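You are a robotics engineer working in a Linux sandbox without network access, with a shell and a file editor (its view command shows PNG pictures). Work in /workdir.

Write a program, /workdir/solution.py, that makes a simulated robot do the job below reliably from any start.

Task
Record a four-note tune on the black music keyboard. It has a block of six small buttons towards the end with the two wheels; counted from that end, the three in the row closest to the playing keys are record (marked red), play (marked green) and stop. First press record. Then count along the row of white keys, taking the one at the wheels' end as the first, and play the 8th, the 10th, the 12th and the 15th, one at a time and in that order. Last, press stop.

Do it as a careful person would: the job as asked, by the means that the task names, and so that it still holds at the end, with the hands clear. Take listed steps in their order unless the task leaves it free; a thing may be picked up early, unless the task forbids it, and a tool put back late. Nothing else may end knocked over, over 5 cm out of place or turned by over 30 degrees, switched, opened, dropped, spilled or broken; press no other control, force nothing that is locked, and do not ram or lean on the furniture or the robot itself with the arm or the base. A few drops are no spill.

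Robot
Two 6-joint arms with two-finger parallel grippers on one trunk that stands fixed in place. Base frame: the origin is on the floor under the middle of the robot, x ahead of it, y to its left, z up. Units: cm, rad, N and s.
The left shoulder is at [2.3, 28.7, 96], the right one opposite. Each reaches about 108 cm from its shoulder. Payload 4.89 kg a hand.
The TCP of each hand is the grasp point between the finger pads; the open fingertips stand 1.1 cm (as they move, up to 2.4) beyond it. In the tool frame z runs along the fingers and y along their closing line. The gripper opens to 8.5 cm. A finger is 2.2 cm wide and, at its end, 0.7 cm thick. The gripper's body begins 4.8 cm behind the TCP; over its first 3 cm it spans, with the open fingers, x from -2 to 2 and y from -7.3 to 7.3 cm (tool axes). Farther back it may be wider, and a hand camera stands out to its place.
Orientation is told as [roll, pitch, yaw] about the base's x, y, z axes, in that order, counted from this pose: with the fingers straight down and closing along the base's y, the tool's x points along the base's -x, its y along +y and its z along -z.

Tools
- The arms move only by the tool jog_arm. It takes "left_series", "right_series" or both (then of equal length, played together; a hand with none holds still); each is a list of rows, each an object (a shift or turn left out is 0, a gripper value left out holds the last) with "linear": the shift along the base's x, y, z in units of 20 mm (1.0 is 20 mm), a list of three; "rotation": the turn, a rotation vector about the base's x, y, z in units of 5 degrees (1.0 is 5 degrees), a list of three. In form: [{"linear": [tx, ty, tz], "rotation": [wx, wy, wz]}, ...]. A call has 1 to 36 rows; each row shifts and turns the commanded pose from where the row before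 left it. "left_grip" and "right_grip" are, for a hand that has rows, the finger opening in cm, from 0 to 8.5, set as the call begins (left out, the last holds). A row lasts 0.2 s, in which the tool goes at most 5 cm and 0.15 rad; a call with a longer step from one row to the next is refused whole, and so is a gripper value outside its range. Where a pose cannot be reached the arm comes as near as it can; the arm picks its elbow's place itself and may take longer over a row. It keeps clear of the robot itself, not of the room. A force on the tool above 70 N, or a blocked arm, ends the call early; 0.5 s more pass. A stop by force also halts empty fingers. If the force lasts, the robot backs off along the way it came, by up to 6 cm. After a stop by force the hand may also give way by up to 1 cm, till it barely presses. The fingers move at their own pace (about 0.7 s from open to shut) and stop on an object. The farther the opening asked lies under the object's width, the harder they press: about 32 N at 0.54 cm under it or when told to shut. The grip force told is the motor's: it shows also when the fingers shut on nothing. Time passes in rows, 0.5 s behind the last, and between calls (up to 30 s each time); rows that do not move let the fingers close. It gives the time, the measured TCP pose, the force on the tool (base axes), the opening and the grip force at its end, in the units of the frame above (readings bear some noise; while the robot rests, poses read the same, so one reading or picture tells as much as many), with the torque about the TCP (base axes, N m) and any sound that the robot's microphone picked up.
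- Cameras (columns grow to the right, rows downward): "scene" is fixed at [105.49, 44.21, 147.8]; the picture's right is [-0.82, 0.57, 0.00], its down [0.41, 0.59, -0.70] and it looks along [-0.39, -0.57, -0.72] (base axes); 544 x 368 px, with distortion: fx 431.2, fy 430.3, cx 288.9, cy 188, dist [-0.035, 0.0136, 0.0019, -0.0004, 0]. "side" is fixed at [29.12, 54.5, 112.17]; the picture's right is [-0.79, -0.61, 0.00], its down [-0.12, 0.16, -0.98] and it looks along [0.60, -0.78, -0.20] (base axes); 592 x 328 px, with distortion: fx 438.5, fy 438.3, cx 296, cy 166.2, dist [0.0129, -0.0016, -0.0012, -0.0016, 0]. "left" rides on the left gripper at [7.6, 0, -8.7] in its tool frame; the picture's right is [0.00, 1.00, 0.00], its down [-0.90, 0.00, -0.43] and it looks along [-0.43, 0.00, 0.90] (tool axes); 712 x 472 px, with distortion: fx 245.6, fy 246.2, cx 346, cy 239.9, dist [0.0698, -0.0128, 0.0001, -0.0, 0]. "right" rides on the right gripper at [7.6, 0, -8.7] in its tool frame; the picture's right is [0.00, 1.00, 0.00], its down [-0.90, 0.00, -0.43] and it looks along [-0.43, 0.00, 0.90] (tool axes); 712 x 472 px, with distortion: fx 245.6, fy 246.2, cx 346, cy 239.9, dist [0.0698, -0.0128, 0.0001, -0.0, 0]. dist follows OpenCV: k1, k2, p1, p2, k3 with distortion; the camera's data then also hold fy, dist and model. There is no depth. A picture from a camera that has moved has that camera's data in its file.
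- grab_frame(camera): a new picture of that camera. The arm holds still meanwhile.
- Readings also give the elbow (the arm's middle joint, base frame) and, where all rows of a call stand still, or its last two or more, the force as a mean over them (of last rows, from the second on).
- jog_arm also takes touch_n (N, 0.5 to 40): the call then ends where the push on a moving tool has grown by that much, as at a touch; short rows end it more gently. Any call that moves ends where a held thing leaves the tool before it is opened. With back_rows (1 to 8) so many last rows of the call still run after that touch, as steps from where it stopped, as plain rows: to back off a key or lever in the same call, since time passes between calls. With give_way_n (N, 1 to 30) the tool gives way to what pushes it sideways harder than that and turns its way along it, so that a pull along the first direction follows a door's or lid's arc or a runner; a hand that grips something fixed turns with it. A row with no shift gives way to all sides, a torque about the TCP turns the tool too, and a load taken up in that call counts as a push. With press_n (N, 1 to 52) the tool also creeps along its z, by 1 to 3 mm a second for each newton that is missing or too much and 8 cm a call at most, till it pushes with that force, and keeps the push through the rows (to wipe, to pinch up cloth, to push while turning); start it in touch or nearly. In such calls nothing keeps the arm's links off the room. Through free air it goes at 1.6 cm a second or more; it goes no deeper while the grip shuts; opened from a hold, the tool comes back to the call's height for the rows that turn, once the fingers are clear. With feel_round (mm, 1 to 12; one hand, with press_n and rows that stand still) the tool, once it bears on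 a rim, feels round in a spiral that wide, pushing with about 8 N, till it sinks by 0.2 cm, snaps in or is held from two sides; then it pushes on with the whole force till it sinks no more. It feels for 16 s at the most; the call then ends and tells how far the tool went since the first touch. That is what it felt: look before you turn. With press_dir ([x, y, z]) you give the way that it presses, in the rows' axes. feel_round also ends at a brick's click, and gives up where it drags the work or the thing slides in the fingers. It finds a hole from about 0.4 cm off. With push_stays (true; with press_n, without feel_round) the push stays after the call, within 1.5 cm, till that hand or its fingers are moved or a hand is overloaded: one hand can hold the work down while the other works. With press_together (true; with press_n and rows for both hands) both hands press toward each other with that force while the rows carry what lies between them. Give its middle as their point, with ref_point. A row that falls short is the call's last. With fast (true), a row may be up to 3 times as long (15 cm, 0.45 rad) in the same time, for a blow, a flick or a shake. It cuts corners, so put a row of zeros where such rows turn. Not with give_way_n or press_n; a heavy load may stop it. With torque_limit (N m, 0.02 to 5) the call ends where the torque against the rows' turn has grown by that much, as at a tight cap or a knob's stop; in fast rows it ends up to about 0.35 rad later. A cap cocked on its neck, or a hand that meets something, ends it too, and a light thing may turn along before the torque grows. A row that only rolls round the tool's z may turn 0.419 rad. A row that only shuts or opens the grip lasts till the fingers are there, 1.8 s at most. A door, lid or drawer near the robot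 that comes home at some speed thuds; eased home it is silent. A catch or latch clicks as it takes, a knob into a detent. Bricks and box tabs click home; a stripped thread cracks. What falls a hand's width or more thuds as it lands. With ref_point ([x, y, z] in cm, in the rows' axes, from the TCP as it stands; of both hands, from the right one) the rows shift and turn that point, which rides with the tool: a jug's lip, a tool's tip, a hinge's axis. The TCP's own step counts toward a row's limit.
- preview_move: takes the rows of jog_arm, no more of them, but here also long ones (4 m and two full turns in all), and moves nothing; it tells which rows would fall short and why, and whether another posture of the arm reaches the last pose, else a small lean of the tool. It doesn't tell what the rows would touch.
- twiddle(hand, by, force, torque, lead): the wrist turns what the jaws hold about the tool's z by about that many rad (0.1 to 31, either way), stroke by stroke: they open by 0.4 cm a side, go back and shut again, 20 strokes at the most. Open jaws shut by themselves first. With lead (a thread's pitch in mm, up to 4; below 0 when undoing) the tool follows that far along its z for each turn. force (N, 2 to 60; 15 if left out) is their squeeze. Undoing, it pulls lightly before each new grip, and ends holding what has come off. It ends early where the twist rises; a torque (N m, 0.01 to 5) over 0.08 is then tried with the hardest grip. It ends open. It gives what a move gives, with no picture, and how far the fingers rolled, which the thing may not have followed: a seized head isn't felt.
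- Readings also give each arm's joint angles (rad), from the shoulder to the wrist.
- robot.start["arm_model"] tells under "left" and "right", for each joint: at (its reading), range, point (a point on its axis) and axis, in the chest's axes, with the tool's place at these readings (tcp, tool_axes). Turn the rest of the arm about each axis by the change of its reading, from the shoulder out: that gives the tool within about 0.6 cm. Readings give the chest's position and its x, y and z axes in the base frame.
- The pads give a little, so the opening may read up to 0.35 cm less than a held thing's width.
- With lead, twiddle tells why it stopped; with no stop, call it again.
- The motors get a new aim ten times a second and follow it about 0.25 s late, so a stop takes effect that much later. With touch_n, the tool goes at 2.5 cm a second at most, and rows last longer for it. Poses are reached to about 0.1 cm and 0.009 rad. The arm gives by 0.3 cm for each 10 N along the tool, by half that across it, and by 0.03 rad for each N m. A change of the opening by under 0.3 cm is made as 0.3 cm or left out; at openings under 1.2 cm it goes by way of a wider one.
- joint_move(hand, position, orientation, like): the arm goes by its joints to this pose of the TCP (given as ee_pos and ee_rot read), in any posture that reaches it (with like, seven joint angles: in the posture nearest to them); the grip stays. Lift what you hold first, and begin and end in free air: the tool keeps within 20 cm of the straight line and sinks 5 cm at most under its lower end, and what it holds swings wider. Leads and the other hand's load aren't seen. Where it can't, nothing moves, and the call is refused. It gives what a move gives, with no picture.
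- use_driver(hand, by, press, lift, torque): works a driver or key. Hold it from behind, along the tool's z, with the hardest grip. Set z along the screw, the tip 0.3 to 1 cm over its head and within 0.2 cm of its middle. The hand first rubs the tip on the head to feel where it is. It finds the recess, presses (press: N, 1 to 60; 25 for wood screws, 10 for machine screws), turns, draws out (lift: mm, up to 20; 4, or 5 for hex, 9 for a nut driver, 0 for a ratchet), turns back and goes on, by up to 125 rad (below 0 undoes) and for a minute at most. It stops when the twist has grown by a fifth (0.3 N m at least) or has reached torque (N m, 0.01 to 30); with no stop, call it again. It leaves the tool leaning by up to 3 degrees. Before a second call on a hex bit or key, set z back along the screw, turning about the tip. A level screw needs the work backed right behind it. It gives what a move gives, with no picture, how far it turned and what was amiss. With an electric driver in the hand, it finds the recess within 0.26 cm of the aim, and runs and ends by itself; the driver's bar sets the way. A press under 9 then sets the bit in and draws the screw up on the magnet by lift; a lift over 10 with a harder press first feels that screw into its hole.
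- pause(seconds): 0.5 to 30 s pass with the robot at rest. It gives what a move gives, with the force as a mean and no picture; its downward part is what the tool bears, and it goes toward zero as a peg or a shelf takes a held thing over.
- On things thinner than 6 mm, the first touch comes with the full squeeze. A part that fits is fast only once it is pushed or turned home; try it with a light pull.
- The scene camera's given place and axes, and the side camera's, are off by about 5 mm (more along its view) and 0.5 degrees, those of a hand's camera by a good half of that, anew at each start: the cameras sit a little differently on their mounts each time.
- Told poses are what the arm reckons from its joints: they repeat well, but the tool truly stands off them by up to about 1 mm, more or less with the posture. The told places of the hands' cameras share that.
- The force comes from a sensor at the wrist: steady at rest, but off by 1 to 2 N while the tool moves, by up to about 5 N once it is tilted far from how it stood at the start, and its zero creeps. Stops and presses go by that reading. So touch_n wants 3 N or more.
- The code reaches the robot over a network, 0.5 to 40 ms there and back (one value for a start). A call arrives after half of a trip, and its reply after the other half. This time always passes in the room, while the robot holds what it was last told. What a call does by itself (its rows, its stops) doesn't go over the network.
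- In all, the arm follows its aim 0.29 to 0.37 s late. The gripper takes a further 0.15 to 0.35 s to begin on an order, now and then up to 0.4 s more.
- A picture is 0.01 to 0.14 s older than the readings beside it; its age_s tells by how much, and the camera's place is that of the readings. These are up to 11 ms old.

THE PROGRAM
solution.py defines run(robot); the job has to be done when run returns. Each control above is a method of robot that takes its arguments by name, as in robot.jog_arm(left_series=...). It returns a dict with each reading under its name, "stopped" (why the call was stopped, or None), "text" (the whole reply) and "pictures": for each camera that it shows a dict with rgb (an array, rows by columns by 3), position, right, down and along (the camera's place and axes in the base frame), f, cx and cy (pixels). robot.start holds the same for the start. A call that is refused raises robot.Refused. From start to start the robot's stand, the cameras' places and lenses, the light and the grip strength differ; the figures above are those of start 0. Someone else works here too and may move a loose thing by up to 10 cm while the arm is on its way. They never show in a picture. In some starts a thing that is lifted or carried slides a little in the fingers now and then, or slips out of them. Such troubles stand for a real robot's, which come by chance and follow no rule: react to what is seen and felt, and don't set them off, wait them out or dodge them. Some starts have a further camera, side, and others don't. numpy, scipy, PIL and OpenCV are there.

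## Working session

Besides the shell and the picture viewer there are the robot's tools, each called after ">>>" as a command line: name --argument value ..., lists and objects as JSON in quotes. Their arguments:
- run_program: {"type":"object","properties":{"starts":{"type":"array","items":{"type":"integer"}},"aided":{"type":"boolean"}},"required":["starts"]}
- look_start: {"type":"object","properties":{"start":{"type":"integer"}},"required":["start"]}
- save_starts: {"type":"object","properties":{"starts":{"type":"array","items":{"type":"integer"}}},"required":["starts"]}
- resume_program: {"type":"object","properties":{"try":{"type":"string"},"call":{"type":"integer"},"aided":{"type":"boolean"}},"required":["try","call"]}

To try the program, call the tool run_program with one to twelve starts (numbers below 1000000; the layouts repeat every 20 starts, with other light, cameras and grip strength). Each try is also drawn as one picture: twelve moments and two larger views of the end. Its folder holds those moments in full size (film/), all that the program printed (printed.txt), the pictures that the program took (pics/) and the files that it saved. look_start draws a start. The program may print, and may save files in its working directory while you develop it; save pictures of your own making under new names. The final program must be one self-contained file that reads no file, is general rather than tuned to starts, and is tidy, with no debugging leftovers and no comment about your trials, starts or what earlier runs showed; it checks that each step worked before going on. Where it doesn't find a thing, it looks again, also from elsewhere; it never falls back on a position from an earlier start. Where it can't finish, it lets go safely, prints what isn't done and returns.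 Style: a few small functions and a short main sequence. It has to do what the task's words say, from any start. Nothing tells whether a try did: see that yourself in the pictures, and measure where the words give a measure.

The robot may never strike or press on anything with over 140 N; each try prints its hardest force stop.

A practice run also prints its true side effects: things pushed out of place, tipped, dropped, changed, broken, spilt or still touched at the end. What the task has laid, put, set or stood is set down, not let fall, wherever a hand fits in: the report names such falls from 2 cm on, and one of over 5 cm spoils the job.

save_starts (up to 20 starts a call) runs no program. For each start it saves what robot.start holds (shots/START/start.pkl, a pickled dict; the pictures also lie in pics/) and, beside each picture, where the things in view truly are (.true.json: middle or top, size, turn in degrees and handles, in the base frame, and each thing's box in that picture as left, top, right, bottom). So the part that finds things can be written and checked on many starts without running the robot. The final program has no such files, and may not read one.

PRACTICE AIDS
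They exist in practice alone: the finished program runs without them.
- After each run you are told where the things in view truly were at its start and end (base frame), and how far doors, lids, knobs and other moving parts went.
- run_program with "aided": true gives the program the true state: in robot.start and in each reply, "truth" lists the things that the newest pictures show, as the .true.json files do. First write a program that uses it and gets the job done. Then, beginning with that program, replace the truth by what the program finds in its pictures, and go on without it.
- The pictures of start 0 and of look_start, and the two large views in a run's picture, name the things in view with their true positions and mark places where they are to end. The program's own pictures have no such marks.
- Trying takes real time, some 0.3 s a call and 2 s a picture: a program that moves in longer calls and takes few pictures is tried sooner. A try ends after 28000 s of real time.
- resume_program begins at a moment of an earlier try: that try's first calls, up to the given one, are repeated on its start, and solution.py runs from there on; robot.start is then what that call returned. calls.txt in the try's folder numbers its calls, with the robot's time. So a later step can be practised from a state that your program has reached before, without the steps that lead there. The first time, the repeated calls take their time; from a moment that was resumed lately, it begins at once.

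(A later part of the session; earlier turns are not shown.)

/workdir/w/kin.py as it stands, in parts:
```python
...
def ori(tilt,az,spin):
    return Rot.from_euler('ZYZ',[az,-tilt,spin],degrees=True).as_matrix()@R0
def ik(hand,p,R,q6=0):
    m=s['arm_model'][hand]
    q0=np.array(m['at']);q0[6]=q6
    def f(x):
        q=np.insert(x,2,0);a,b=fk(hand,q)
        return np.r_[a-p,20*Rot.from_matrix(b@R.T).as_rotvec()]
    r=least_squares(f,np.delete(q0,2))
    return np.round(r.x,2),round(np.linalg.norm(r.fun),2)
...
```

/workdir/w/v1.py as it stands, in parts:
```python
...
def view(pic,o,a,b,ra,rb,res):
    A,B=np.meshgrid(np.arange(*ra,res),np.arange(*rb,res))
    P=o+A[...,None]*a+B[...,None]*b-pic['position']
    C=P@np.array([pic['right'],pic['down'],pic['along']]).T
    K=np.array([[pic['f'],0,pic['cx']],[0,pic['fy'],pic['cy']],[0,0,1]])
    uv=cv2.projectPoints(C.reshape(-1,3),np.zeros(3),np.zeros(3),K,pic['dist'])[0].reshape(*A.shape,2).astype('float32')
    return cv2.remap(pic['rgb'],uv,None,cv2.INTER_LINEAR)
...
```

View /workdir/w/a.png

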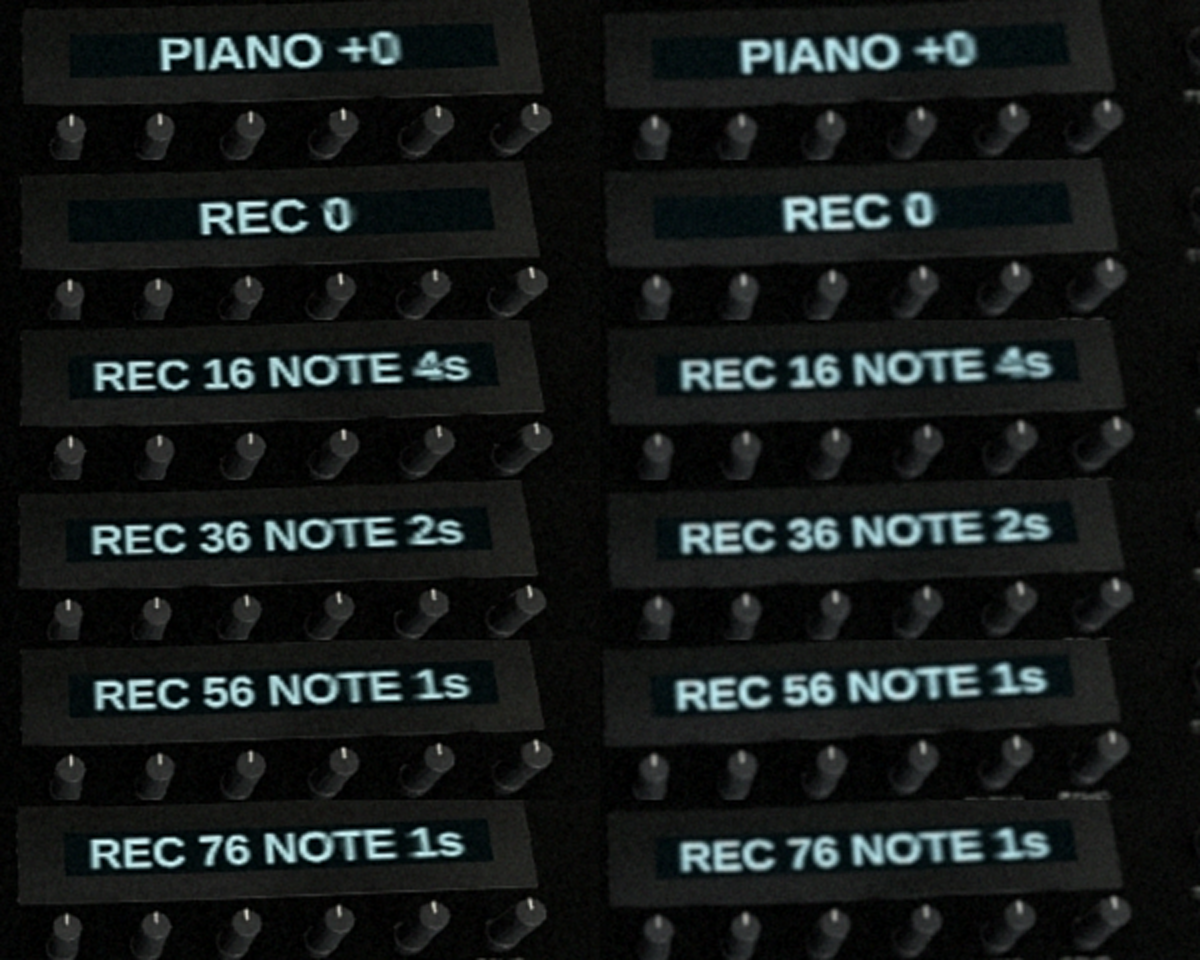

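```bash
cd /workdir && cat solution.py && cat w/t1.py
```

```text
"""Records a four-note tune on the music keyboard: record, four white keys, stop.

The shut left gripper is the pressing finger. It leans forward with its camera on top,
which gives it the reach for the panel and lets the camera see what it presses.
Lengths are in cm, angles in degrees.
"""
from collections import namedtuple

import cv2
import numpy as np
from scipy import ndimage
from scipy.spatial.transform import Rotation

TUNE = (8, 10, 12, 15)          # white keys, counted from the wheels' end

# A full-size keyboard.
PITCH = 2.35                    # from one white key to the next
BLACK_KEYS = (0.9, 2.1, 3.85, 5.0, 6.15)    # their middles within an octave, in white keys
PLAY_AT = 3.3                   # a white key is pressed this far in front of the black ones
PANEL_RISE = 2.0                # rough height of the panel over the white keys

# The hand; points are in the tool frame.
LEAN = 40
TURN = 10                       # a turn to the left keeps the wrist off its joint limit
PRESSING_EDGE = np.array([-1.1, 0, 2.35])
PAD_BACKING = np.array([0.75, 0, 1.9])      # end of the dark backing, on the camera's side
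BACKING_WIDTH = 2.7
HOVER = 2.0
STROKE = 0.3                    # per row; a slowly pushed key can sound twice
PRESS_FORCE = 5

UP = np.array([0, 0, 1.0])
FINGERS_DOWN = np.diag([-1.0, 1, -1])
IDLE_HAND_PLACE = (48, -45, 108)
READY_PLACE = (56, 12, 110)
LOOKOUTS = ((65, 10, 106), (60, -8, 112), (58, 24, 112))

# corner: on the white keys' top, where the first one begins, in line with the black keys' fronts
Keys = namedtuple("Keys", "corner along back")


class NotDone(Exception):
    """A step could not be carried out."""


class NotSeen(NotDone):
    """A picture does not show what is looked for."""


# ---------------------------------------------------------------- moving

class Hand:
    """One arm with its camera; keeps the latest readings."""

    def __init__(self, robot, side):
        self.robot, self.side, self.reading = robot, side, robot.start
        self.camera_shift = np.zeros(3)     # correction of the camera's place, tool frame

    @property
    def place(self):
        return np.array(self.reading[f"{self.side}_ee_pos"])

    @property
    def axes(self):
        return Rotation.from_euler("xyz", self.reading[f"{self.side}_ee_rot"]).as_matrix() @ FINGERS_DOWN

    def jog(self, shift, turn, rows, **options):
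        row = {"linear": list(shift / rows / 2), "rotation": list(np.degrees(turn) / rows / 5)}
        self.reading = self.robot.jog_arm(**{f"{self.side}_series": [row] * rows}, **options)

    def move(self, place, axes, **options):
        shift, turn = place - self.place, Rotation.from_matrix(axes @ self.axes.T).as_rotvec()
        rows = int(max(np.linalg.norm(shift) / 3, np.linalg.norm(turn) / 0.14)) + 1
        self.jog(shift, turn, rows, **options)
        if self.reading["stopped"] or np.linalg.norm(place - self.place) > 0.6:
            raise NotDone(f"the {self.side} hand did not get to {np.round(place, 1)}")

    def point_at(self, spot, heading):
        """Brings the fingers' lowest edge to the spot, leaning towards the heading."""
        axes = hand_axes(heading, LEAN)
        self.move(spot - axes @ PRESSING_EDGE, axes)

    def lift(self):
        self.jog(5 * UP, np.zeros(3), 2)

    def look(self):
        picture = dict(self.robot.grab_frame(camera=self.side)["pictures"][self.side])
        return prepared(picture, self.axes @ self.camera_shift)


def hand_axes(heading, lean):
    """Tool axes with the camera on the far side and the fingers leaning towards the heading."""
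    return Rotation.from_euler("ZYZ", [heading, -lean, 180], degrees=True).as_matrix() @ FINGERS_DOWN


def heading_of(keys):
    return np.degrees(np.arctan2(keys.back[1], keys.back[0]))


def spot_on(keys, along, back, up=0.0):
    return keys.corner + along * keys.along + back * keys.back + up * UP


# ---------------------------------------------------------------- seeing

def prepared(picture, shift):
    """The picture without lens distortion, with its camera's place and projection."""
    lens = np.array([[picture["f"], 0, picture["cx"]],
                     [0, picture.get("fy", picture["f"]), picture["cy"]], [0, 0, 1]])
    rgb = cv2.undistort(np.float32(picture["rgb"]), lens, np.float32(picture.get("dist", np.zeros(5))))
    axes = np.array([picture["right"], picture["down"], picture["along"]])
    return {"rgb": rgb, "grey": rgb.mean(axis=2), "eye": picture["position"] + shift,
            "axes": axes, "projection": lens @ axes}


def flat_view(picture, plane, columns, rows, cell, layer="grey"):
    """The picture as seen square on to a plane (origin, column axis, row axis), within two ranges."""
    origin, across, down = plane
    first = origin + columns[0] * across + rows[0] * down - picture["eye"]
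    warp = picture["projection"] @ np.column_stack([across * cell, down * cell, first])
    size = [round((high - low) / cell) + 1 for low, high in (columns, rows)]
    return cv2.warpPerspective(picture[layer], warp, size, flags=cv2.INTER_LINEAR | cv2.WARP_INVERSE_MAP)


def best_match(view, pattern):
    """The best correlation of the pattern in the view, and its column and row."""
    _, score, _, where = cv2.minMaxLoc(cv2.matchTemplate(view, np.float32(pattern), cv2.TM_CCOEFF_NORMED))
    return score, np.array(where)


def key_pattern(cell):
    """Plan of the keys at the wheels' end, from 6 cm before the first key and 5 cm before the black ones."""
    along, back = np.meshgrid(np.arange(-6, 16 * PITCH, cell), np.arange(-5, 13, cell))
    black = np.abs(along[..., None] / PITCH % 7 - BLACK_KEYS).min(axis=2) < 0.3
    return (along > 0) * np.where(back < 0, 1.0, 0.7 * (back < 9) * ~black)


def match_keys(picture, depths, headings, cell):
    """The score and place of the key pattern's best fit, over depths below the camera and headings."""
    pattern, fits = key_pattern(cell), []
    for depth in depths:
        for heading in np.radians(headings):
            back = np.array([np.cos(heading), np.sin(heading), 0])
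            plane = Keys(picture["eye"] - depth * UP, np.cross(back, UP), back)
            score, where = best_match(flat_view(picture, plane, (-55, 55), (-10, 55), cell), pattern)
            fits.append((score, plane._replace(corner=spot_on(plane, *(where * cell + (-55 + 6, -10 + 5))))))
    return max(fits, key=lambda fit: fit[0])


def measure_gaps(picture, keys, middle, reach, rows):
    """Spacing of the dark gaps between white keys round a middle, and their shift from where they belong."""
    profile = flat_view(picture, keys, (middle - reach, middle + reach), rows, 0.02).mean(axis=0)
    darkness = (ndimage.grey_closing(profile, 35) - profile) * np.hanning(len(profile))
    spacings = PITCH * np.linspace(0.92, 1.08, 321)
    waves = np.exp(2j * np.pi * np.linspace(-reach, reach, len(profile)) / spacings[:, None]) @ darkness
    best = np.argmax(np.abs(waves))
    DEBUG['gaps'] = abs(waves[best]) / darkness.sum()
    if abs(waves[best]) < 0.4 * darkness.sum():
        raise NotSeen("the gaps between the white keys do not show")
    return spacings[best], np.angle(waves[best] * np.exp(2j * np.pi * middle / PITCH)) / (2 * np.pi) * PITCH


def find_keys(picture):
    """Finds the row of keys by its pattern; the gaps then give its exact place and height."""
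    _, keys = match_keys(picture, np.geomspace(18, 55, 26), np.arange(-30, 31, 3), 0.5)
    depth = (picture["eye"] - keys.corner)[2]
    score, keys = match_keys(picture, depth * np.linspace(0.96, 1.04, 5),
                             heading_of(keys) + np.arange(-3, 3.1, 0.5), 0.2)
    DEBUG['score'] = score
    if score < 0.75:
        raise NotSeen("the row of keys does not show")
    spacing, shift = measure_gaps(picture, keys, 8 * PITCH, 7.5 * PITCH, (-4, -1))
    DEBUG['fit'] = (spacing, shift)
    corner = spot_on(keys, 8 * PITCH + shift - 8 * spacing, 0)
    keys = keys._replace(corner=picture["eye"] + (corner - picture["eye"]) * PITCH / spacing)
    shades = [flat_view(picture, keys, ((n - 0.8) * PITCH, (n - 0.2) * PITCH), (-4, -1), 0.1).mean()
              for n in range(max(TUNE) + 1)]
    DEBUG['shades'] = (shades[0], min(shades[1:]))
    if min(shades[1:]) < 2 * shades[0]:
        raise NotSeen("the white keys cannot be counted from the row's end")
    return keys


def find_buttons(picture, keys):
    """The labels of record (red), play (green) and stop (the next one), on the panel's rough plane."""
    cell, panel = 0.05, keys._replace(corner=spot_on(keys, -5, 11, PANEL_RISE))
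    rgb = flat_view(picture, panel, (0, 30), (0, 10), cell, "rgb")
    r, g, b = np.moveaxis(cv2.GaussianBlur(rgb, None, 0.5 / cell), 2, 0)
    red, green = r - np.maximum(g, b), g - np.maximum(r, b)
    record, play = (np.array(cv2.minMaxLoc(tint)[3]) * cell for tint in (red, green))
    DEBUG['tint'] = (red.max(), green.max())
    if min(red.max(), green.max()) < 2 or not 2.5 < (play - record)[0] < 5.5 or abs((play - record)[1]) > 1:
        raise NotSeen("the red and the green button do not show")
    record, play = (label_middle(picture, panel, spot_on(panel, *mark)) for mark in (record, play))
    return {"record": record, "stop": label_middle(picture, panel, 2 * play - record)}


def label_middle(picture, panel, spot):
    """The middle of the lettering on the button at a spot."""
    for _ in range(3):
        patch = flat_view(picture, panel._replace(corner=spot), (-1.5, 1.5), (-0.8, 0.8), 0.05, "rgb").max(axis=2)
        face = np.percentile(patch, 40)
        ink = np.maximum(patch - 1.2 * face - 3, 0)
        if not ink.any():
            raise NotSeen("a button's label does not show")
        row, column = ndimage.center_of_mass(ink)
        spot = spot_on(panel._replace(corner=spot), column * 0.05 - 1.5, row * 0.05 - 0.8)
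    DEBUG.setdefault('ink', []).append((round(float(face)), round(float(patch.max()))))
    return spot


def crossing(sights):
    """The point where lines of sight (eye, point seen) meet."""
    eyes = [eye for eye, _ in sights]
    ways = [(seen - eye) / np.linalg.norm(seen - eye) for eye, seen in sights]
    across = [np.eye(3) - np.outer(way, way) for way in ways]
    point = np.linalg.solve(sum(across), sum(a @ eye for a, eye in zip(across, eyes)))
    DEBUG['miss'] = max(np.linalg.norm(a @ (point - eye)) for a, eye in zip(across, eyes))
    if max(np.linalg.norm(a @ (point - eye)) for a, eye in zip(across, eyes)) > 0.5:
        raise NotSeen("two views of the button disagree")
    return point


def finger_error(picture, backing):
    """How far the dark fingers, seen against white keys, appear from where the arm says they are."""
    cell, (right, down, _) = 0.02, picture["axes"]
    across, behind = np.meshgrid(np.arange(-2.2, 2.21, cell), np.arange(-0.7, 1.3, cell))
    outline = (np.abs(across) > BACKING_WIDTH / 2 + 0.15 * behind) | (behind < 0)
    pattern = np.where(np.abs(across) < 0.7, 0.4, outline)      # the pads between have no fixed shade
    view = flat_view(picture, (backing, right, down), (-3.7, 3.7), (-2.2, 2.8), cell)
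    score, where = best_match(cv2.morphologyEx(view, cv2.MORPH_CLOSE, np.ones((1, 15))), pattern)
    DEBUG['finger'] = score
    DEBUG['fview'] = view
    if score < 0.5:
        raise NotSeen("the fingertips do not show against the keys")
    return (where * cell - 1.5) @ [right, down]


DEBUG = {}
import sys,glob,pickle,time,numpy as np,cv2
sys.path.insert(0,'.')
import solution as S
from scipy.spatial.transform import Rotation
np.set_printoptions(precision=2,suppress=True,linewidth=200)
views=[]
for f in sorted(glob.glob('runs/006_*/log.pkl')):
    log,T=pickle.load(open(f,'rb'));print(f)
    H=lambda n:np.array(T[n]['handles'][0])
    ax=lambda r:Rotation.from_euler('xyz',r['left_ee_rot']).as_matrix()@S.FINGERS_DOWN
    sh=[]
    for t,p,r in log:
        if t.startswith('hover'):
            e=S.finger_error(S.prepared(p,0),r['left_ee_pos']+ax(r)@S.PAD_BACKING)
            sh.append(-ax(r).T@e);print('  finger',np.array([p['right'],p['down']])@e,round(S.DEBUG['finger'],2))
    views.append(S.DEBUG['fview'])
    sh=sh[0]
    P=[(t,S.prepared(p,ax(r)@sh)) for t,p,r in log]
    for t,p in P[:2]:
        t0=time.time();k=S.find_keys(p)
        print(' ',t,S.spot_on(k,7.5*2.35,-2.9)-H('C3 piano key'),S.spot_on(k,14.5*2.35,-2.9)-H('C4 piano key'),round(S.heading_of(k),1),np.array([S.DEBUG['score'],S.DEBUG['gaps'],*S.DEBUG['fit'],*S.DEBUG['shades']]),round(time.time()-t0,1))
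    S.DEBUG['ink']=[]
    b0=S.find_buttons(P[1][1],k);t0=S.DEBUG['tint']
    for i,n in((2,'record'),(12,'stop')):
        b1=S.find_buttons(P[i][1],k)
        x=S.crossing([(P[1][1]['eye'],b0[n]),(P[i][1]['eye'],b1[n])])
        print(' ',n,x-H(f'keyboard {n} button'),np.array([S.DEBUG['miss'],*t0,*S.DEBUG['tint']]))
    print('  ',S.DEBUG['ink'])
    for (t,p),n in zip([x for x in P if x[0].startswith('hover')],S.TUNE):
        sp,s=S.measure_gaps(p,k,(n-.5)*2.35,3*2.35,(-1.6,-0.4))
        print('  hover',n,np.array([sp,s,S.DEBUG['gaps']]),S.spot_on(k,(n-.5)*2.35+s,-2.9)-H(t[6:]))
cv2.imwrite('w/a.png',np.vstack([np.hstack(views[:3]),np.hstack(views[3:])]))
```

```bash
cd /workdir && ls . w runs | head -100 && cat w/head.py && cat w/kin.py
```

```text
.:
pics
runs
shots
solution.py
start0
w

runs:
002_start0
003_start0
004_start0
005_start0
006_start1
006_start14
006_start3
006_start4
006_start8
006_start9
007_start3
008_start3
008_start8

w:
a.png
all_left.png
all_scene.png
all_side.png
b.png
c.png
head.py
kin.py
s0.png
s0side.png
t1.py
v1.py
import numpy as np, pickle
from scipy.spatial.transform import Rotation as Rot
R0=np.diag([-1,1,-1.])
def ori(tilt,az,spin):
    return Rot.from_euler('ZYZ',[az,-tilt,spin],degrees=True).as_matrix()@R0
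class Arm:
    def __init__(s,robot,hand):
        s.r=robot;s.h=hand;s.last=robot.start
    @property
    def p(s): return np.array(s.last[s.h+'_ee_pos'])
    @property
    def R(s): return Rot.from_euler('xyz',s.last[s.h+'_ee_rot']).as_matrix()@R0
    def jog(s,rows,**k):
        s.last=s.r.jog_arm(**{s.h+'_series':rows},**k);return s.last
    def go(s,p,R=None,rv=None,step=3,**k):
        d=np.array(p)-s.p
        w=rv if rv is not None else np.zeros(3) if R is None else Rot.from_matrix(R@s.R.T).as_rotvec()
        n=int(max(1,np.ceil(np.linalg.norm(d)/step),np.ceil(np.linalg.norm(w)/0.14)))
        return s.jog([dict(linear=list(d/n/2),rotation=list(np.degrees(w)/n/5))]*n,**k)
import pickle,numpy as np
from scipy.spatial.transform import Rotation as Rot
from scipy.optimize import least_squares
s=pickle.load(open('shots/0/start.pkl','rb'))
def fk(hand,q):
    m=s['arm_model'][hand]
    p=np.array(m['tcp']);R=np.array(m['tool_axes']).T
    for i in reversed(range(7)):
        a=np.array(m['axis'][i])
        if not a.any(): continue
        r=Rot.from_rotvec(a/np.linalg.norm(a)*(q[i]-m['at'][i])).as_matrix()
        c=np.array(m['point'][i]);p=c+r@(p-c);R=r@R
    return p+[0,0,96],R
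R0=np.diag([-1,1,-1.])
def ori(tilt,az,spin):
    return Rot.from_euler('ZYZ',[az,-tilt,spin],degrees=True).as_matrix()@R0
def ik(hand,p,R,q6=0):
    m=s['arm_model'][hand]
    q0=np.array(m['at']);q0[6]=q6
    def f(x):
        q=np.insert(x,2,0);a,b=fk(hand,q)
        return np.r_[a-p,20*Rot.from_matrix(b@R.T).as_rotvec()]
    r=least_squares(f,np.delete(q0,2))
    return np.round(r.x,2),round(np.linalg.norm(r.fun),2)
if __name__=='__main__':
  for name,p in [('rec',[100.7,9.4,81.4]),('stop',[100.5,1.4,81.4]),('C3',[82.9,-2,78.6]),('C4',[82.5,-18.5,78.6])]:
    for hand in ['left','right']:
      for tilt in [0,20,30,40,45,50,60]:
        for az in ([0,-20] if hand=='left' else [0]):
          R=ori(tilt,az,180)
          print(name,hand,tilt,az,*ik(hand,np.array(p)-2.0*R[:,2],R,-2.8))
```

```bash
cd /workdir && python - <<'E'
s=open('solution.py').read()
s=s.replace('''    _, score, _, where = cv2.minMaxLoc(cv2.matchTemplate(view, np.float32(pattern), cv2.TM_CCOEFF_NORMED))
''','''    grain = 2 * (np.indices(view.shape).sum(axis=0) % 2)        # keeps blank areas from matching
    scores = cv2.matchTemplate(np.float32(view + grain), np.float32(pattern), cv2.TM_CCOEFF_NORMED)
    _, score, _, where = cv2.minMaxLoc(scores)
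''')
s=s.replace("if abs(waves[best]) < 0.4 * darkness.sum():","if abs(waves[best]) <= 0.4 * darkness.sum():")
s=s.replace("if min(shades[1:]) < 2 * shades[0]:","if min(shades[1:]) <= 2 * shades[0]:")
open('solution.py','w').write(s)
E
python w/t1.py
```

```text
runs/006_start1/log.pkl
  finger [-0.52  0.4 ] 0.91
  finger [-0.52  0.38] 0.9
  finger [-0.5   0.38] 0.9
  finger [-0.5  0.4] 0.9
  survey [0.53 0.15 0.23] [0.79 0.2  0.23] -0.5 [  0.88   0.93   2.34   0.01  10.88 161.31] 1.6
  over [ 0.39 -0.03  0.3 ] [0.5  0.03 0.3 ] -1.0 [  0.86   0.95   2.37   0.07  12.73 177.02] 2.2
  record [0.25 0.28 0.43] [ 0.06 33.71 16.69 31.94 17.36]
  stop [0.29 0.15 0.33] [ 0.02 33.71 16.69 29.3  18.08]
   [(59, 167), (53, 136), (53, 141), (55, 193), (56, 176), (59, 183), (61, 196), (65, 200), (66, 200)]
  hover 8 [2.34 0.06 0.93] [ 0.39 -0.09  0.3 ]
  hover 10 [2.34 0.09 0.94] [ 0.4  -0.11  0.3 ]
  hover 12 [2.34 0.11 0.95] [ 0.42 -0.13  0.3 ]
  hover 15 [2.35 0.11 0.94] [ 0.5  -0.09  0.3 ]
runs/006_start14/log.pkl
  finger [-0.2  0.6] 0.85
  finger [-0.2   0.62] 0.85
  finger [-0.18  0.6 ] 0.84
  finger [-0.18  0.64] 0.85
  survey [ 0.48 -0.05 -0.48] [ 0.6  -0.   -0.48] -1.0 [  0.87   0.92   2.34   0.02  11.4  142.11] 1.9
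  over [ 0.36 -0.18 -0.4 ] [ 0.18 -0.12 -0.4 ] -2.0 [  0.86   0.91   2.34   0.09  10.2  133.53] 2.1
  record [ 0.46  0.21 -0.56] [ 0.03 19.96  7.31 24.01  9.47]
  stop [ 0.39 -0.03 -0.48] [ 0.03 19.96  7.31 22.28  9.62]
   [(29, 116), (30, 103), (30, 111), (38, 184), (40, 185), (42, 214), (33, 167), (36, 185), (37, 199)]
  hover 8 [ 2.35 -0.03  0.93] [ 0.36 -0.15 -0.4 ]
  hover 10 [ 2.34 -0.07  0.92] [ 0.3 -0.1 -0.4]
  hover 12 [ 2.34 -0.03  0.89] [ 0.23 -0.14 -0.4 ]
  hover 15 [ 2.35 -0.07  0.88] [ 0.19 -0.05 -0.4 ]
runs/006_start3/log.pkl
  finger [0.16 0.04] 0.91
  finger [0.18 0.1 ] 0.91
  finger [0.16 0.08] 0.9
  finger [0.16 0.08] 0.91
  survey [ 0.51 -0.08  0.27] [ 0.47 -0.02  0.27] -1.5 [  0.87   0.92   2.34  -0.06  14.06 158.62] 2.7
  over [ 0.27 -0.09  0.17] [ 0.24 -0.03  0.17] -1.5 [  0.86   0.93   2.33   0.03  11.96 148.06] 2.4
  record [0.5  0.18 0.1 ] [ 0.09 24.84 11.3  28.37 12.92]
  stop [0.35 0.01 0.18] [ 0.12 24.84 11.3  27.37 14.07]
   [(34, 129), (34, 114), (33, 115), (41, 188), (41, 162), (43, 195), (39, 186), (42, 183), (43, 209)]
  hover 8 [ 2.35 -0.04  0.88] [ 0.28 -0.05  0.17]
  hover 10 [ 2.35 -0.03  0.92] [ 0.25 -0.06  0.17]
  hover 12 [ 2.34 -0.04  0.9 ] [ 0.23 -0.04  0.17]
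  hover 15 [ 2.34 -0.05  0.91] [0.25 0.02 0.17]
runs/006_start4/log.pkl
  finger [0.2  0.42] 0.9
  finger [0.14 0.44] 0.9
  finger [0.16 0.42] 0.9
  finger [0.2  0.42] 0.9
  survey [ 0.63 -0.07  0.18] [ 0.74 -0.01  0.18] -1.0 [  0.88   0.94   2.34   0.03   6.43 125.16] 2.2
  over [ 0.46 -0.04 -0.  ] [ 0.43  0.01 -0.  ] -1.5 [  0.87   0.95   2.35   0.01   6.88 128.03] 2.3
  record [ 0.43  0.22 -0.07] [ 0.04 25.45  9.53 25.    9.76]
  stop [0.32 0.05 0.02] [ 0.05 25.45  9.53 30.14 13.19]
   [(36, 126), (32, 101), (31, 110), (31, 156), (32, 127), (33, 151), (37, 175), (38, 169), (38, 164)]
  hover 8 [ 2.35 -0.02  0.93] [ 0.46 -0.02 -0.  ]
  hover 10 [ 2.35 -0.05  0.94] [ 0.43  0.   -0.  ]
  hover 12 [ 2.35 -0.02  0.95] [ 0.41 -0.01 -0.  ]
  hover 15 [2.35 0.   0.95] [ 0.43  0.01 -0.  ]
runs/006_start8/log.pkl
  finger [-0.1  -0.06] 0.9
  finger [-0.12 -0.04] 0.89
  finger [-0.1  -0.06] 0.9
  finger [-0.1 -0.1] 0.9
  survey [0.52 0.14 0.03] [0.78 0.19 0.03] -0.5 [  0.86   0.92   2.33  -0.05  10.55 134.56] 2.4
  over [0.36 0.05 0.06] [0.62 0.1  0.06] -0.5 [  0.85   0.92   2.36   0.03  10.96 145.49] 1.8
  record [0.16 0.34 0.24] [ 0.13 27.59 10.97 30.47 13.91]
  stop [0.27 0.25 0.09] [ 0.04 27.59 10.97 30.86 14.34]
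   [(41, 117), (36, 99), (36, 103), (46, 164), (47, 149), (49, 161), (49, 177), (51, 174), (52, 182)]
  hover 8 [2.35 0.08 0.91] [ 0.36 -0.04  0.06]
  hover 10 [2.34 0.08 0.93] [ 0.42 -0.04  0.06]
  hover 12 [2.35 0.09 0.92] [ 0.48 -0.05  0.06]
  hover 15 [2.35 0.09 0.95] [0.62 0.01 0.06]
runs/006_start9/log.pkl
  finger [0.16 0.1 ] 0.87
  finger [0.12 0.08] 0.87
  finger [0.12 0.1 ] 0.87
  finger [0.14 0.1 ] 0.85
  survey [ 0.56  0.2  -0.31] [ 0.53  0.26 -0.31] -1.5 [  0.87   0.94   2.36   0.03  20.17 194.57] 2.6
  over [ 0.48 -0.   -0.28] [ 0.6   0.05 -0.28] -1.0 [  0.86   0.96   2.36  -0.02  18.29 185.97] 2.3
  record [ 0.4   0.32 -0.35] [ 0.04 24.67 11.29 21.06 11.29]
  stop [ 0.37  0.15 -0.28] [ 0.01 24.67 11.29 22.62 10.9 ]
   [(42, 155), (44, 148), (43, 143), (42, 176), (44, 181), (46, 196), (47, 215), (51, 222), (53, 241)]
  hover 8 [2.35 0.   0.93] [ 0.48 -0.   -0.28]
  hover 10 [ 2.35 -0.    0.95] [ 0.5  -0.   -0.28]
  hover 12 [ 2.35 -0.03  0.93] [ 0.52  0.03 -0.28]
  hover 15 [ 2.34 -0.    0.95] [ 0.6   0.05 -0.28][ WARN:0@31.729] global loadsave.cpp:1063 imwrite_ Unsupported depth image for selected encoder is fallbacked to CV_8U.
```

View /workdir/w/a.png

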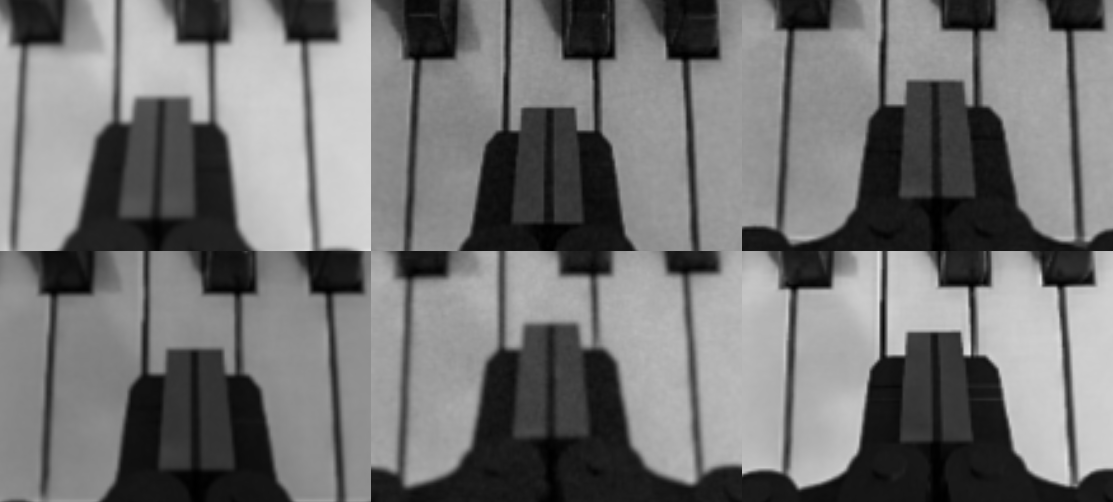

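```bash
cd /workdir && python - <<'E'
import pickle,numpy as np,cv2
log,T=pickle.load(open('runs/006_start8/log.pkl','rb'))
im=np.vstack([np.hstack([log[0][1]['rgb'],log[1][1]['rgb']]),np.hstack([log[2][1]['rgb'],log[4][1]['rgb']])])
cv2.imwrite('w/b.png',im[...,::-1])
for t,p,r in log: print(t,r['left_ee_pos'],r['left_ee_rot'])
E
```

```text
survey [65.05, 11.99, 105.99] [0.0, 0.7, 3.139]
over [70.93, 0.04, 91.61] [0.0, 0.7, 3.119]
close keyboard record button [88.99, 14.42, 89.83] [-0.004, 0.696, -3.063]
over [70.93, 0.02, 91.67] [0.0, 0.702, 3.117]
hover C3 piano key [76.72, 3.01, 83.66] [0.0, 0.7, 3.109]
over [70.87, 0.02, 91.61] [0.005, 0.696, 3.112]
hover E3 piano key [76.56, -1.68, 83.56] [-0.002, 0.7, 3.11]
over [70.98, 0.06, 91.58] [0.007, 0.696, 3.116]
hover G3 piano key [76.48, -6.42, 83.63] [0.002, 0.702, 3.114]
over [70.89, -0.05, 91.52] [-0.003, 0.698, 3.11]
hover C4 piano key [76.28, -13.48, 83.57] [-0.003, 0.703, 3.105]
over [70.85, 0.02, 91.6] [0.0, 0.696, 3.11]
close keyboard stop button [88.84, 6.32, 89.96] [-0.002, 0.698, -3.06]
over [70.81, -0.06, 91.57] [0.0, 0.694, 3.114]
```

View /workdir/w/b.png

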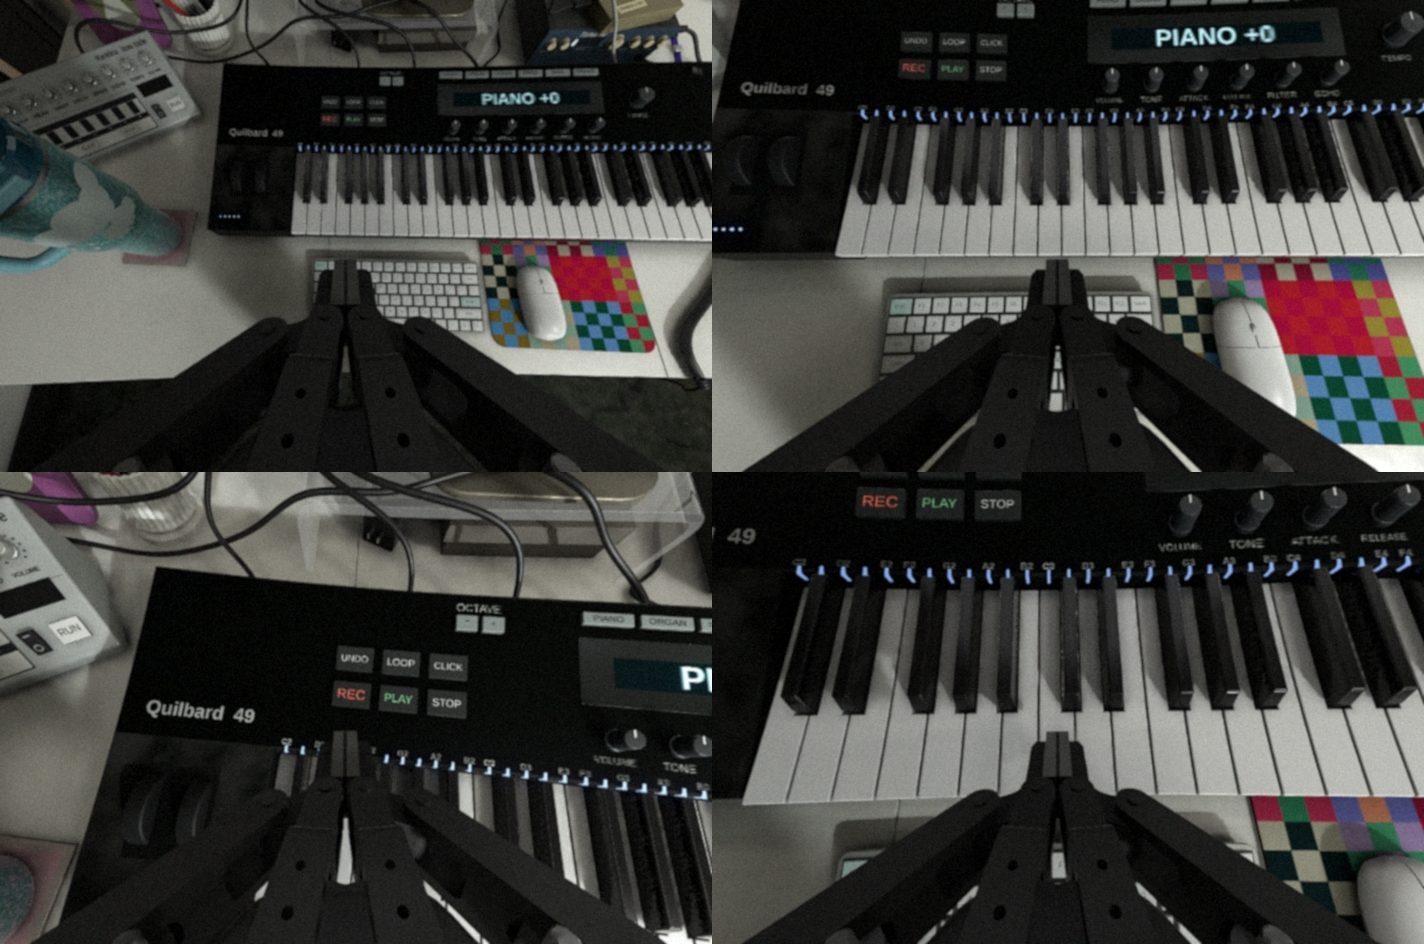

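```bash
cd /workdir && head -c 1500 runs/008_start3/calls.txt; echo; ls runs/008_start3; python - <<'E'
import sys;sys.path.insert(0,'w')
from kin import *
for name,p in [('rec0',[100.7,9.4,81.4]),('stop0',[100.5,1.4,81.4]),('rec1',[95.7,19.4,81.4]),('stop1',[95.5,11.4,81.4])]:
  for az in (3,5,8.3,10,12):
    R=ori(40,az,180)
    print(name,az,*ik('left',np.array(p)-R@[-1.1,0,2.35]-[0,0,.5],R,-2.8))
print(s['arm_model']['left']['range'])
import glob
for f in sorted(glob.glob('shots/*/start.pkl')):
    d=pickle.load(open(f,'rb'));print(d['left_ee_pos'],d['left_ee_rot'],d['right_ee_pos'],d['right_ee_rot'])
E
```

```text
1 2.2 s jog_arm
2 3.9 s jog_arm
3 9.0 s jog_arm
4 11.0 s jog_arm
5 13.5 s jog_arm
6 13.5 s grab_frame
7 16.3 s jog_arm
8 17.4 s jog_arm
9 21.4 s jog_arm
10 22.5 s jog_arm
11 25.2 s jog_arm
12 25.3 s grab_frame
13 26.6 s jog_arm
14 27.9 s jog_arm
15 35.9 s jog_arm
16 37.0 s jog_arm
17 44.5 s jog_arm
18 45.7 s jog_arm
19 52.7 s jog_arm
20 53.8 s jog_arm
21 60.9 s jog_arm
22 62.0 s jog_arm
23 70.1 s jog_arm
24 71.2 s jog_arm
25 79.1 s jog_arm
26 80.3 s jog_arm
27 87.1 s jog_arm
28 88.3 s jog_arm
29 96.2 s jog_arm
30 97.3 s jog_arm
31 105.0 s jog_arm
32 106.1 s jog_arm
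33 114.0 s jog_arm
34 115.1 s jog_arm
35 122.1 s jog_arm
36 123.2 s jog_arm
37 130.5 s jog_arm
38 131.6 s jog_arm
39 139.7 s jog_arm
40 140.8 s jog_arm
41 147.9 s jog_arm
42 149.1 s jog_arm
43 156.9 s jog_arm
44 158.1 s jog_arm
45 159.4 s jog_arm
46 159.4 s grab_frame
47 160.8 s jog_arm
48 162.1 s jog_arm
49 166.5 s jog_arm
50 167.6 s jog_arm
51 172.3 s jog_arm
52 173.4 s jog_arm
53 178.1 s jog_arm
54 179.2 s jog_arm
55 183.5 s jog_arm
56 184.7 s jog_arm
57 189.2 s jog_arm
58 190.4 s jog_arm
59 194.8 s jog_arm
60 195.9 s jog_arm
61 200.1 s jog_arm
62 201.2 s jog_arm
63 205.9 s jog_arm
64 207.1 s jog_arm
65 211.7 s jog_arm
66 212.8 s jog_arm
67 217.5 s jog_arm
68 218.6 s jog_arm
69 223.2 s jog_arm
70 224.3 s jog_arm
71 229.2 s jog_arm
72 230.3 s jog_arm
73 235.1 s jog_arm
74 236.2 s jog_arm
75 240.8 s jog_arm
76 242.0 s jog_arm
77 246.6 s jog_arm
78 247.7 s jog_arm
79 252.4 s jog_arm
80 253.6 s jog_arm
81 258.0 s jo
calls.txt
film
film.png
pics
printed.txt
solution.py
strips.png
rec0 3 [ 0.25  1.23  0.72  2.63  1.76 -2.91] 0.0
rec0 5 [ 0.25  1.24  0.7   2.61  1.79 -2.88] 0.0
rec0 8.3 [ 0.26  1.25  0.68  2.58  1.83 -2.82] 0.0
rec0 10 [ 0.27  1.26  0.66  2.56  1.85 -2.79] 0.0
rec0 12 [ 0.27  1.27  0.64  2.54  1.87 -2.76] 0.0
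stop0 3 [ 0.34  1.36  0.45  2.47  1.82 -2.84] 0.0
stop0 5 [ 0.34  1.37  0.42  2.44  1.84 -2.81] 0.0
stop0 8.3 [ 0.35  1.4   0.36  2.39  1.88 -2.75] 0.0
stop0 10 [ 0.36  1.41  0.33  2.37  1.9  -2.72] 0.0
stop0 12 [ 0.36  1.44  0.28  2.33  1.92 -2.69] 0.0
rec1 3 [ 0.13  1.02  1.16  2.88  1.69 -3.  ] 0.0
rec1 5 [ 0.14  1.02  1.16  2.87  1.72 -2.97] 0.0
rec1 8.3 [ 0.15  1.03  1.14  2.85  1.76 -2.91] 0.0
rec1 10 [ 0.16  1.03  1.13  2.84  1.78 -2.88] 0.0
rec1 12 [ 0.17  1.04  1.12  2.82  1.81 -2.85] 0.0
stop1 3 [ 0.24  1.08  1.04  2.8   1.75 -2.92] 0.0
stop1 5 [ 0.24  1.08  1.03  2.78  1.78 -2.88] 0.0
stop1 8.3 [ 0.25  1.09  1.01  2.76  1.82 -2.83] 0.0
stop1 10 [ 0.26  1.09  1.    2.75  1.84 -2.8 ] 0.0
stop1 12 [ 0.27  1.1   0.99  2.73  1.87 -2.77] 0.0
[[-2.96706, 2.96706], [-1.65806, 1.95477], [0.0, 0.0], [0.03491, 2.86234], [-1.15192, 4.76475], [-2.96706, 2.96706], [-3.05433, 3.05433]]
[54.0, 14.9, 102.52] [0.0, 0.0, 0.0] [52.24, -20.23, 105.15] [0.0, 0.0, 0.0]
[52.02, 20.82, 105.92] [0.0, -0.002, 0.0] [62.27, -18.67, 107.41] [0.0, 0.0, 0.0]
[64.8, 36.64, 107.0] [0.0, 0.0, -0.003] [67.72, -19.71, 101.97] [0.0, 0.0, 0.0]
[56.49, 21.52, 100.75] [-0.002, 0.0, 0.0] [63.6, -29.6, 107.8] [0.0, 0.0, 0.0]
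[51.8, 21.43, 107.23] [0.0, 0.0, 0.0] [61.77, -34.73, 103.77] [0.0, 0.0, 0.0]
[52.16, 20.44, 108.41] [0.002, 0.0, 0.0] [54.11, -14.56, 110.33] [0.001, -0.001, 0.0]
[54.53, 28.15, 109.09] [0.0, 0.0, -0.002] [58.63, -22.77, 104.99] [0.0, 0.0, 0.0]
[59.29, 35.34, 102.22] [-0.002, 0.002, -0.002] [64.02, -19.56, 108.07] [0.0, 0.0, 0.0]
[51.28, 22.66, 100.93] [0.0, 0.0, 0.0] [62.21, -21.16, 107.81] [0.0, 0.0, 0.0]
[50.49, 24.36, 105.69] [0.0, 0.0, 0.0] [52.76, -18.99, 109.09] [0.0, 0.0, 0.002]
[64.18, 30.19, 101.23] [0.0, 0.0, 0.0] [61.23, -31.86, 105.88] [0.0, 0.0, 0.0]
[58.89, 23.41, 108.63] [0.0, 0.0, 0.0] [56.68, -29.21, 100.56] [0.0, 0.0, 0.0]
[52.98, 18.16, 110.03] [0.0, 0.002, 0.0] [55.27, -21.47, 103.31] [0.0, 0.0, 0.0]
[60.69, 19.31, 101.21] [0.0, 0.0, 0.0] [63.74, -36.25, 100.77] [-0.004, -0.001, 0.0]
[68.67, 37.24, 106.33] [0.0, 0.0, -0.002] [52.28, -20.36, 110.36] [0.0, -0.004, -0.002]
[51.78, 21.51, 103.19] [0.0, 0.002, 0.0] [59.16, -27.91, 108.11] [0.0, -0.002, 0.0]
[54.2, 14.46, 100.78] [0.0, 0.0, 0.0] [51.11, -23.09, 109.57] [0.0, 0.0, 0.0]
[56.33, 25.72, 103.61] [0.0, 0.0, 0.0] [67.56, -28.0, 99.79] [0.0, -0.001, 0.001]
[56.1, 25.23, 108.88] [0.0, 0.0, 0.0] [55.63, -27.95, 106.38] [0.0, 0.0, 0.0]
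[54.01, 14.99, 106.69] [0.0, 0.0, 0.0] [56.24, -22.25, 99.68] [0.0, 0.0, 0.0]
```

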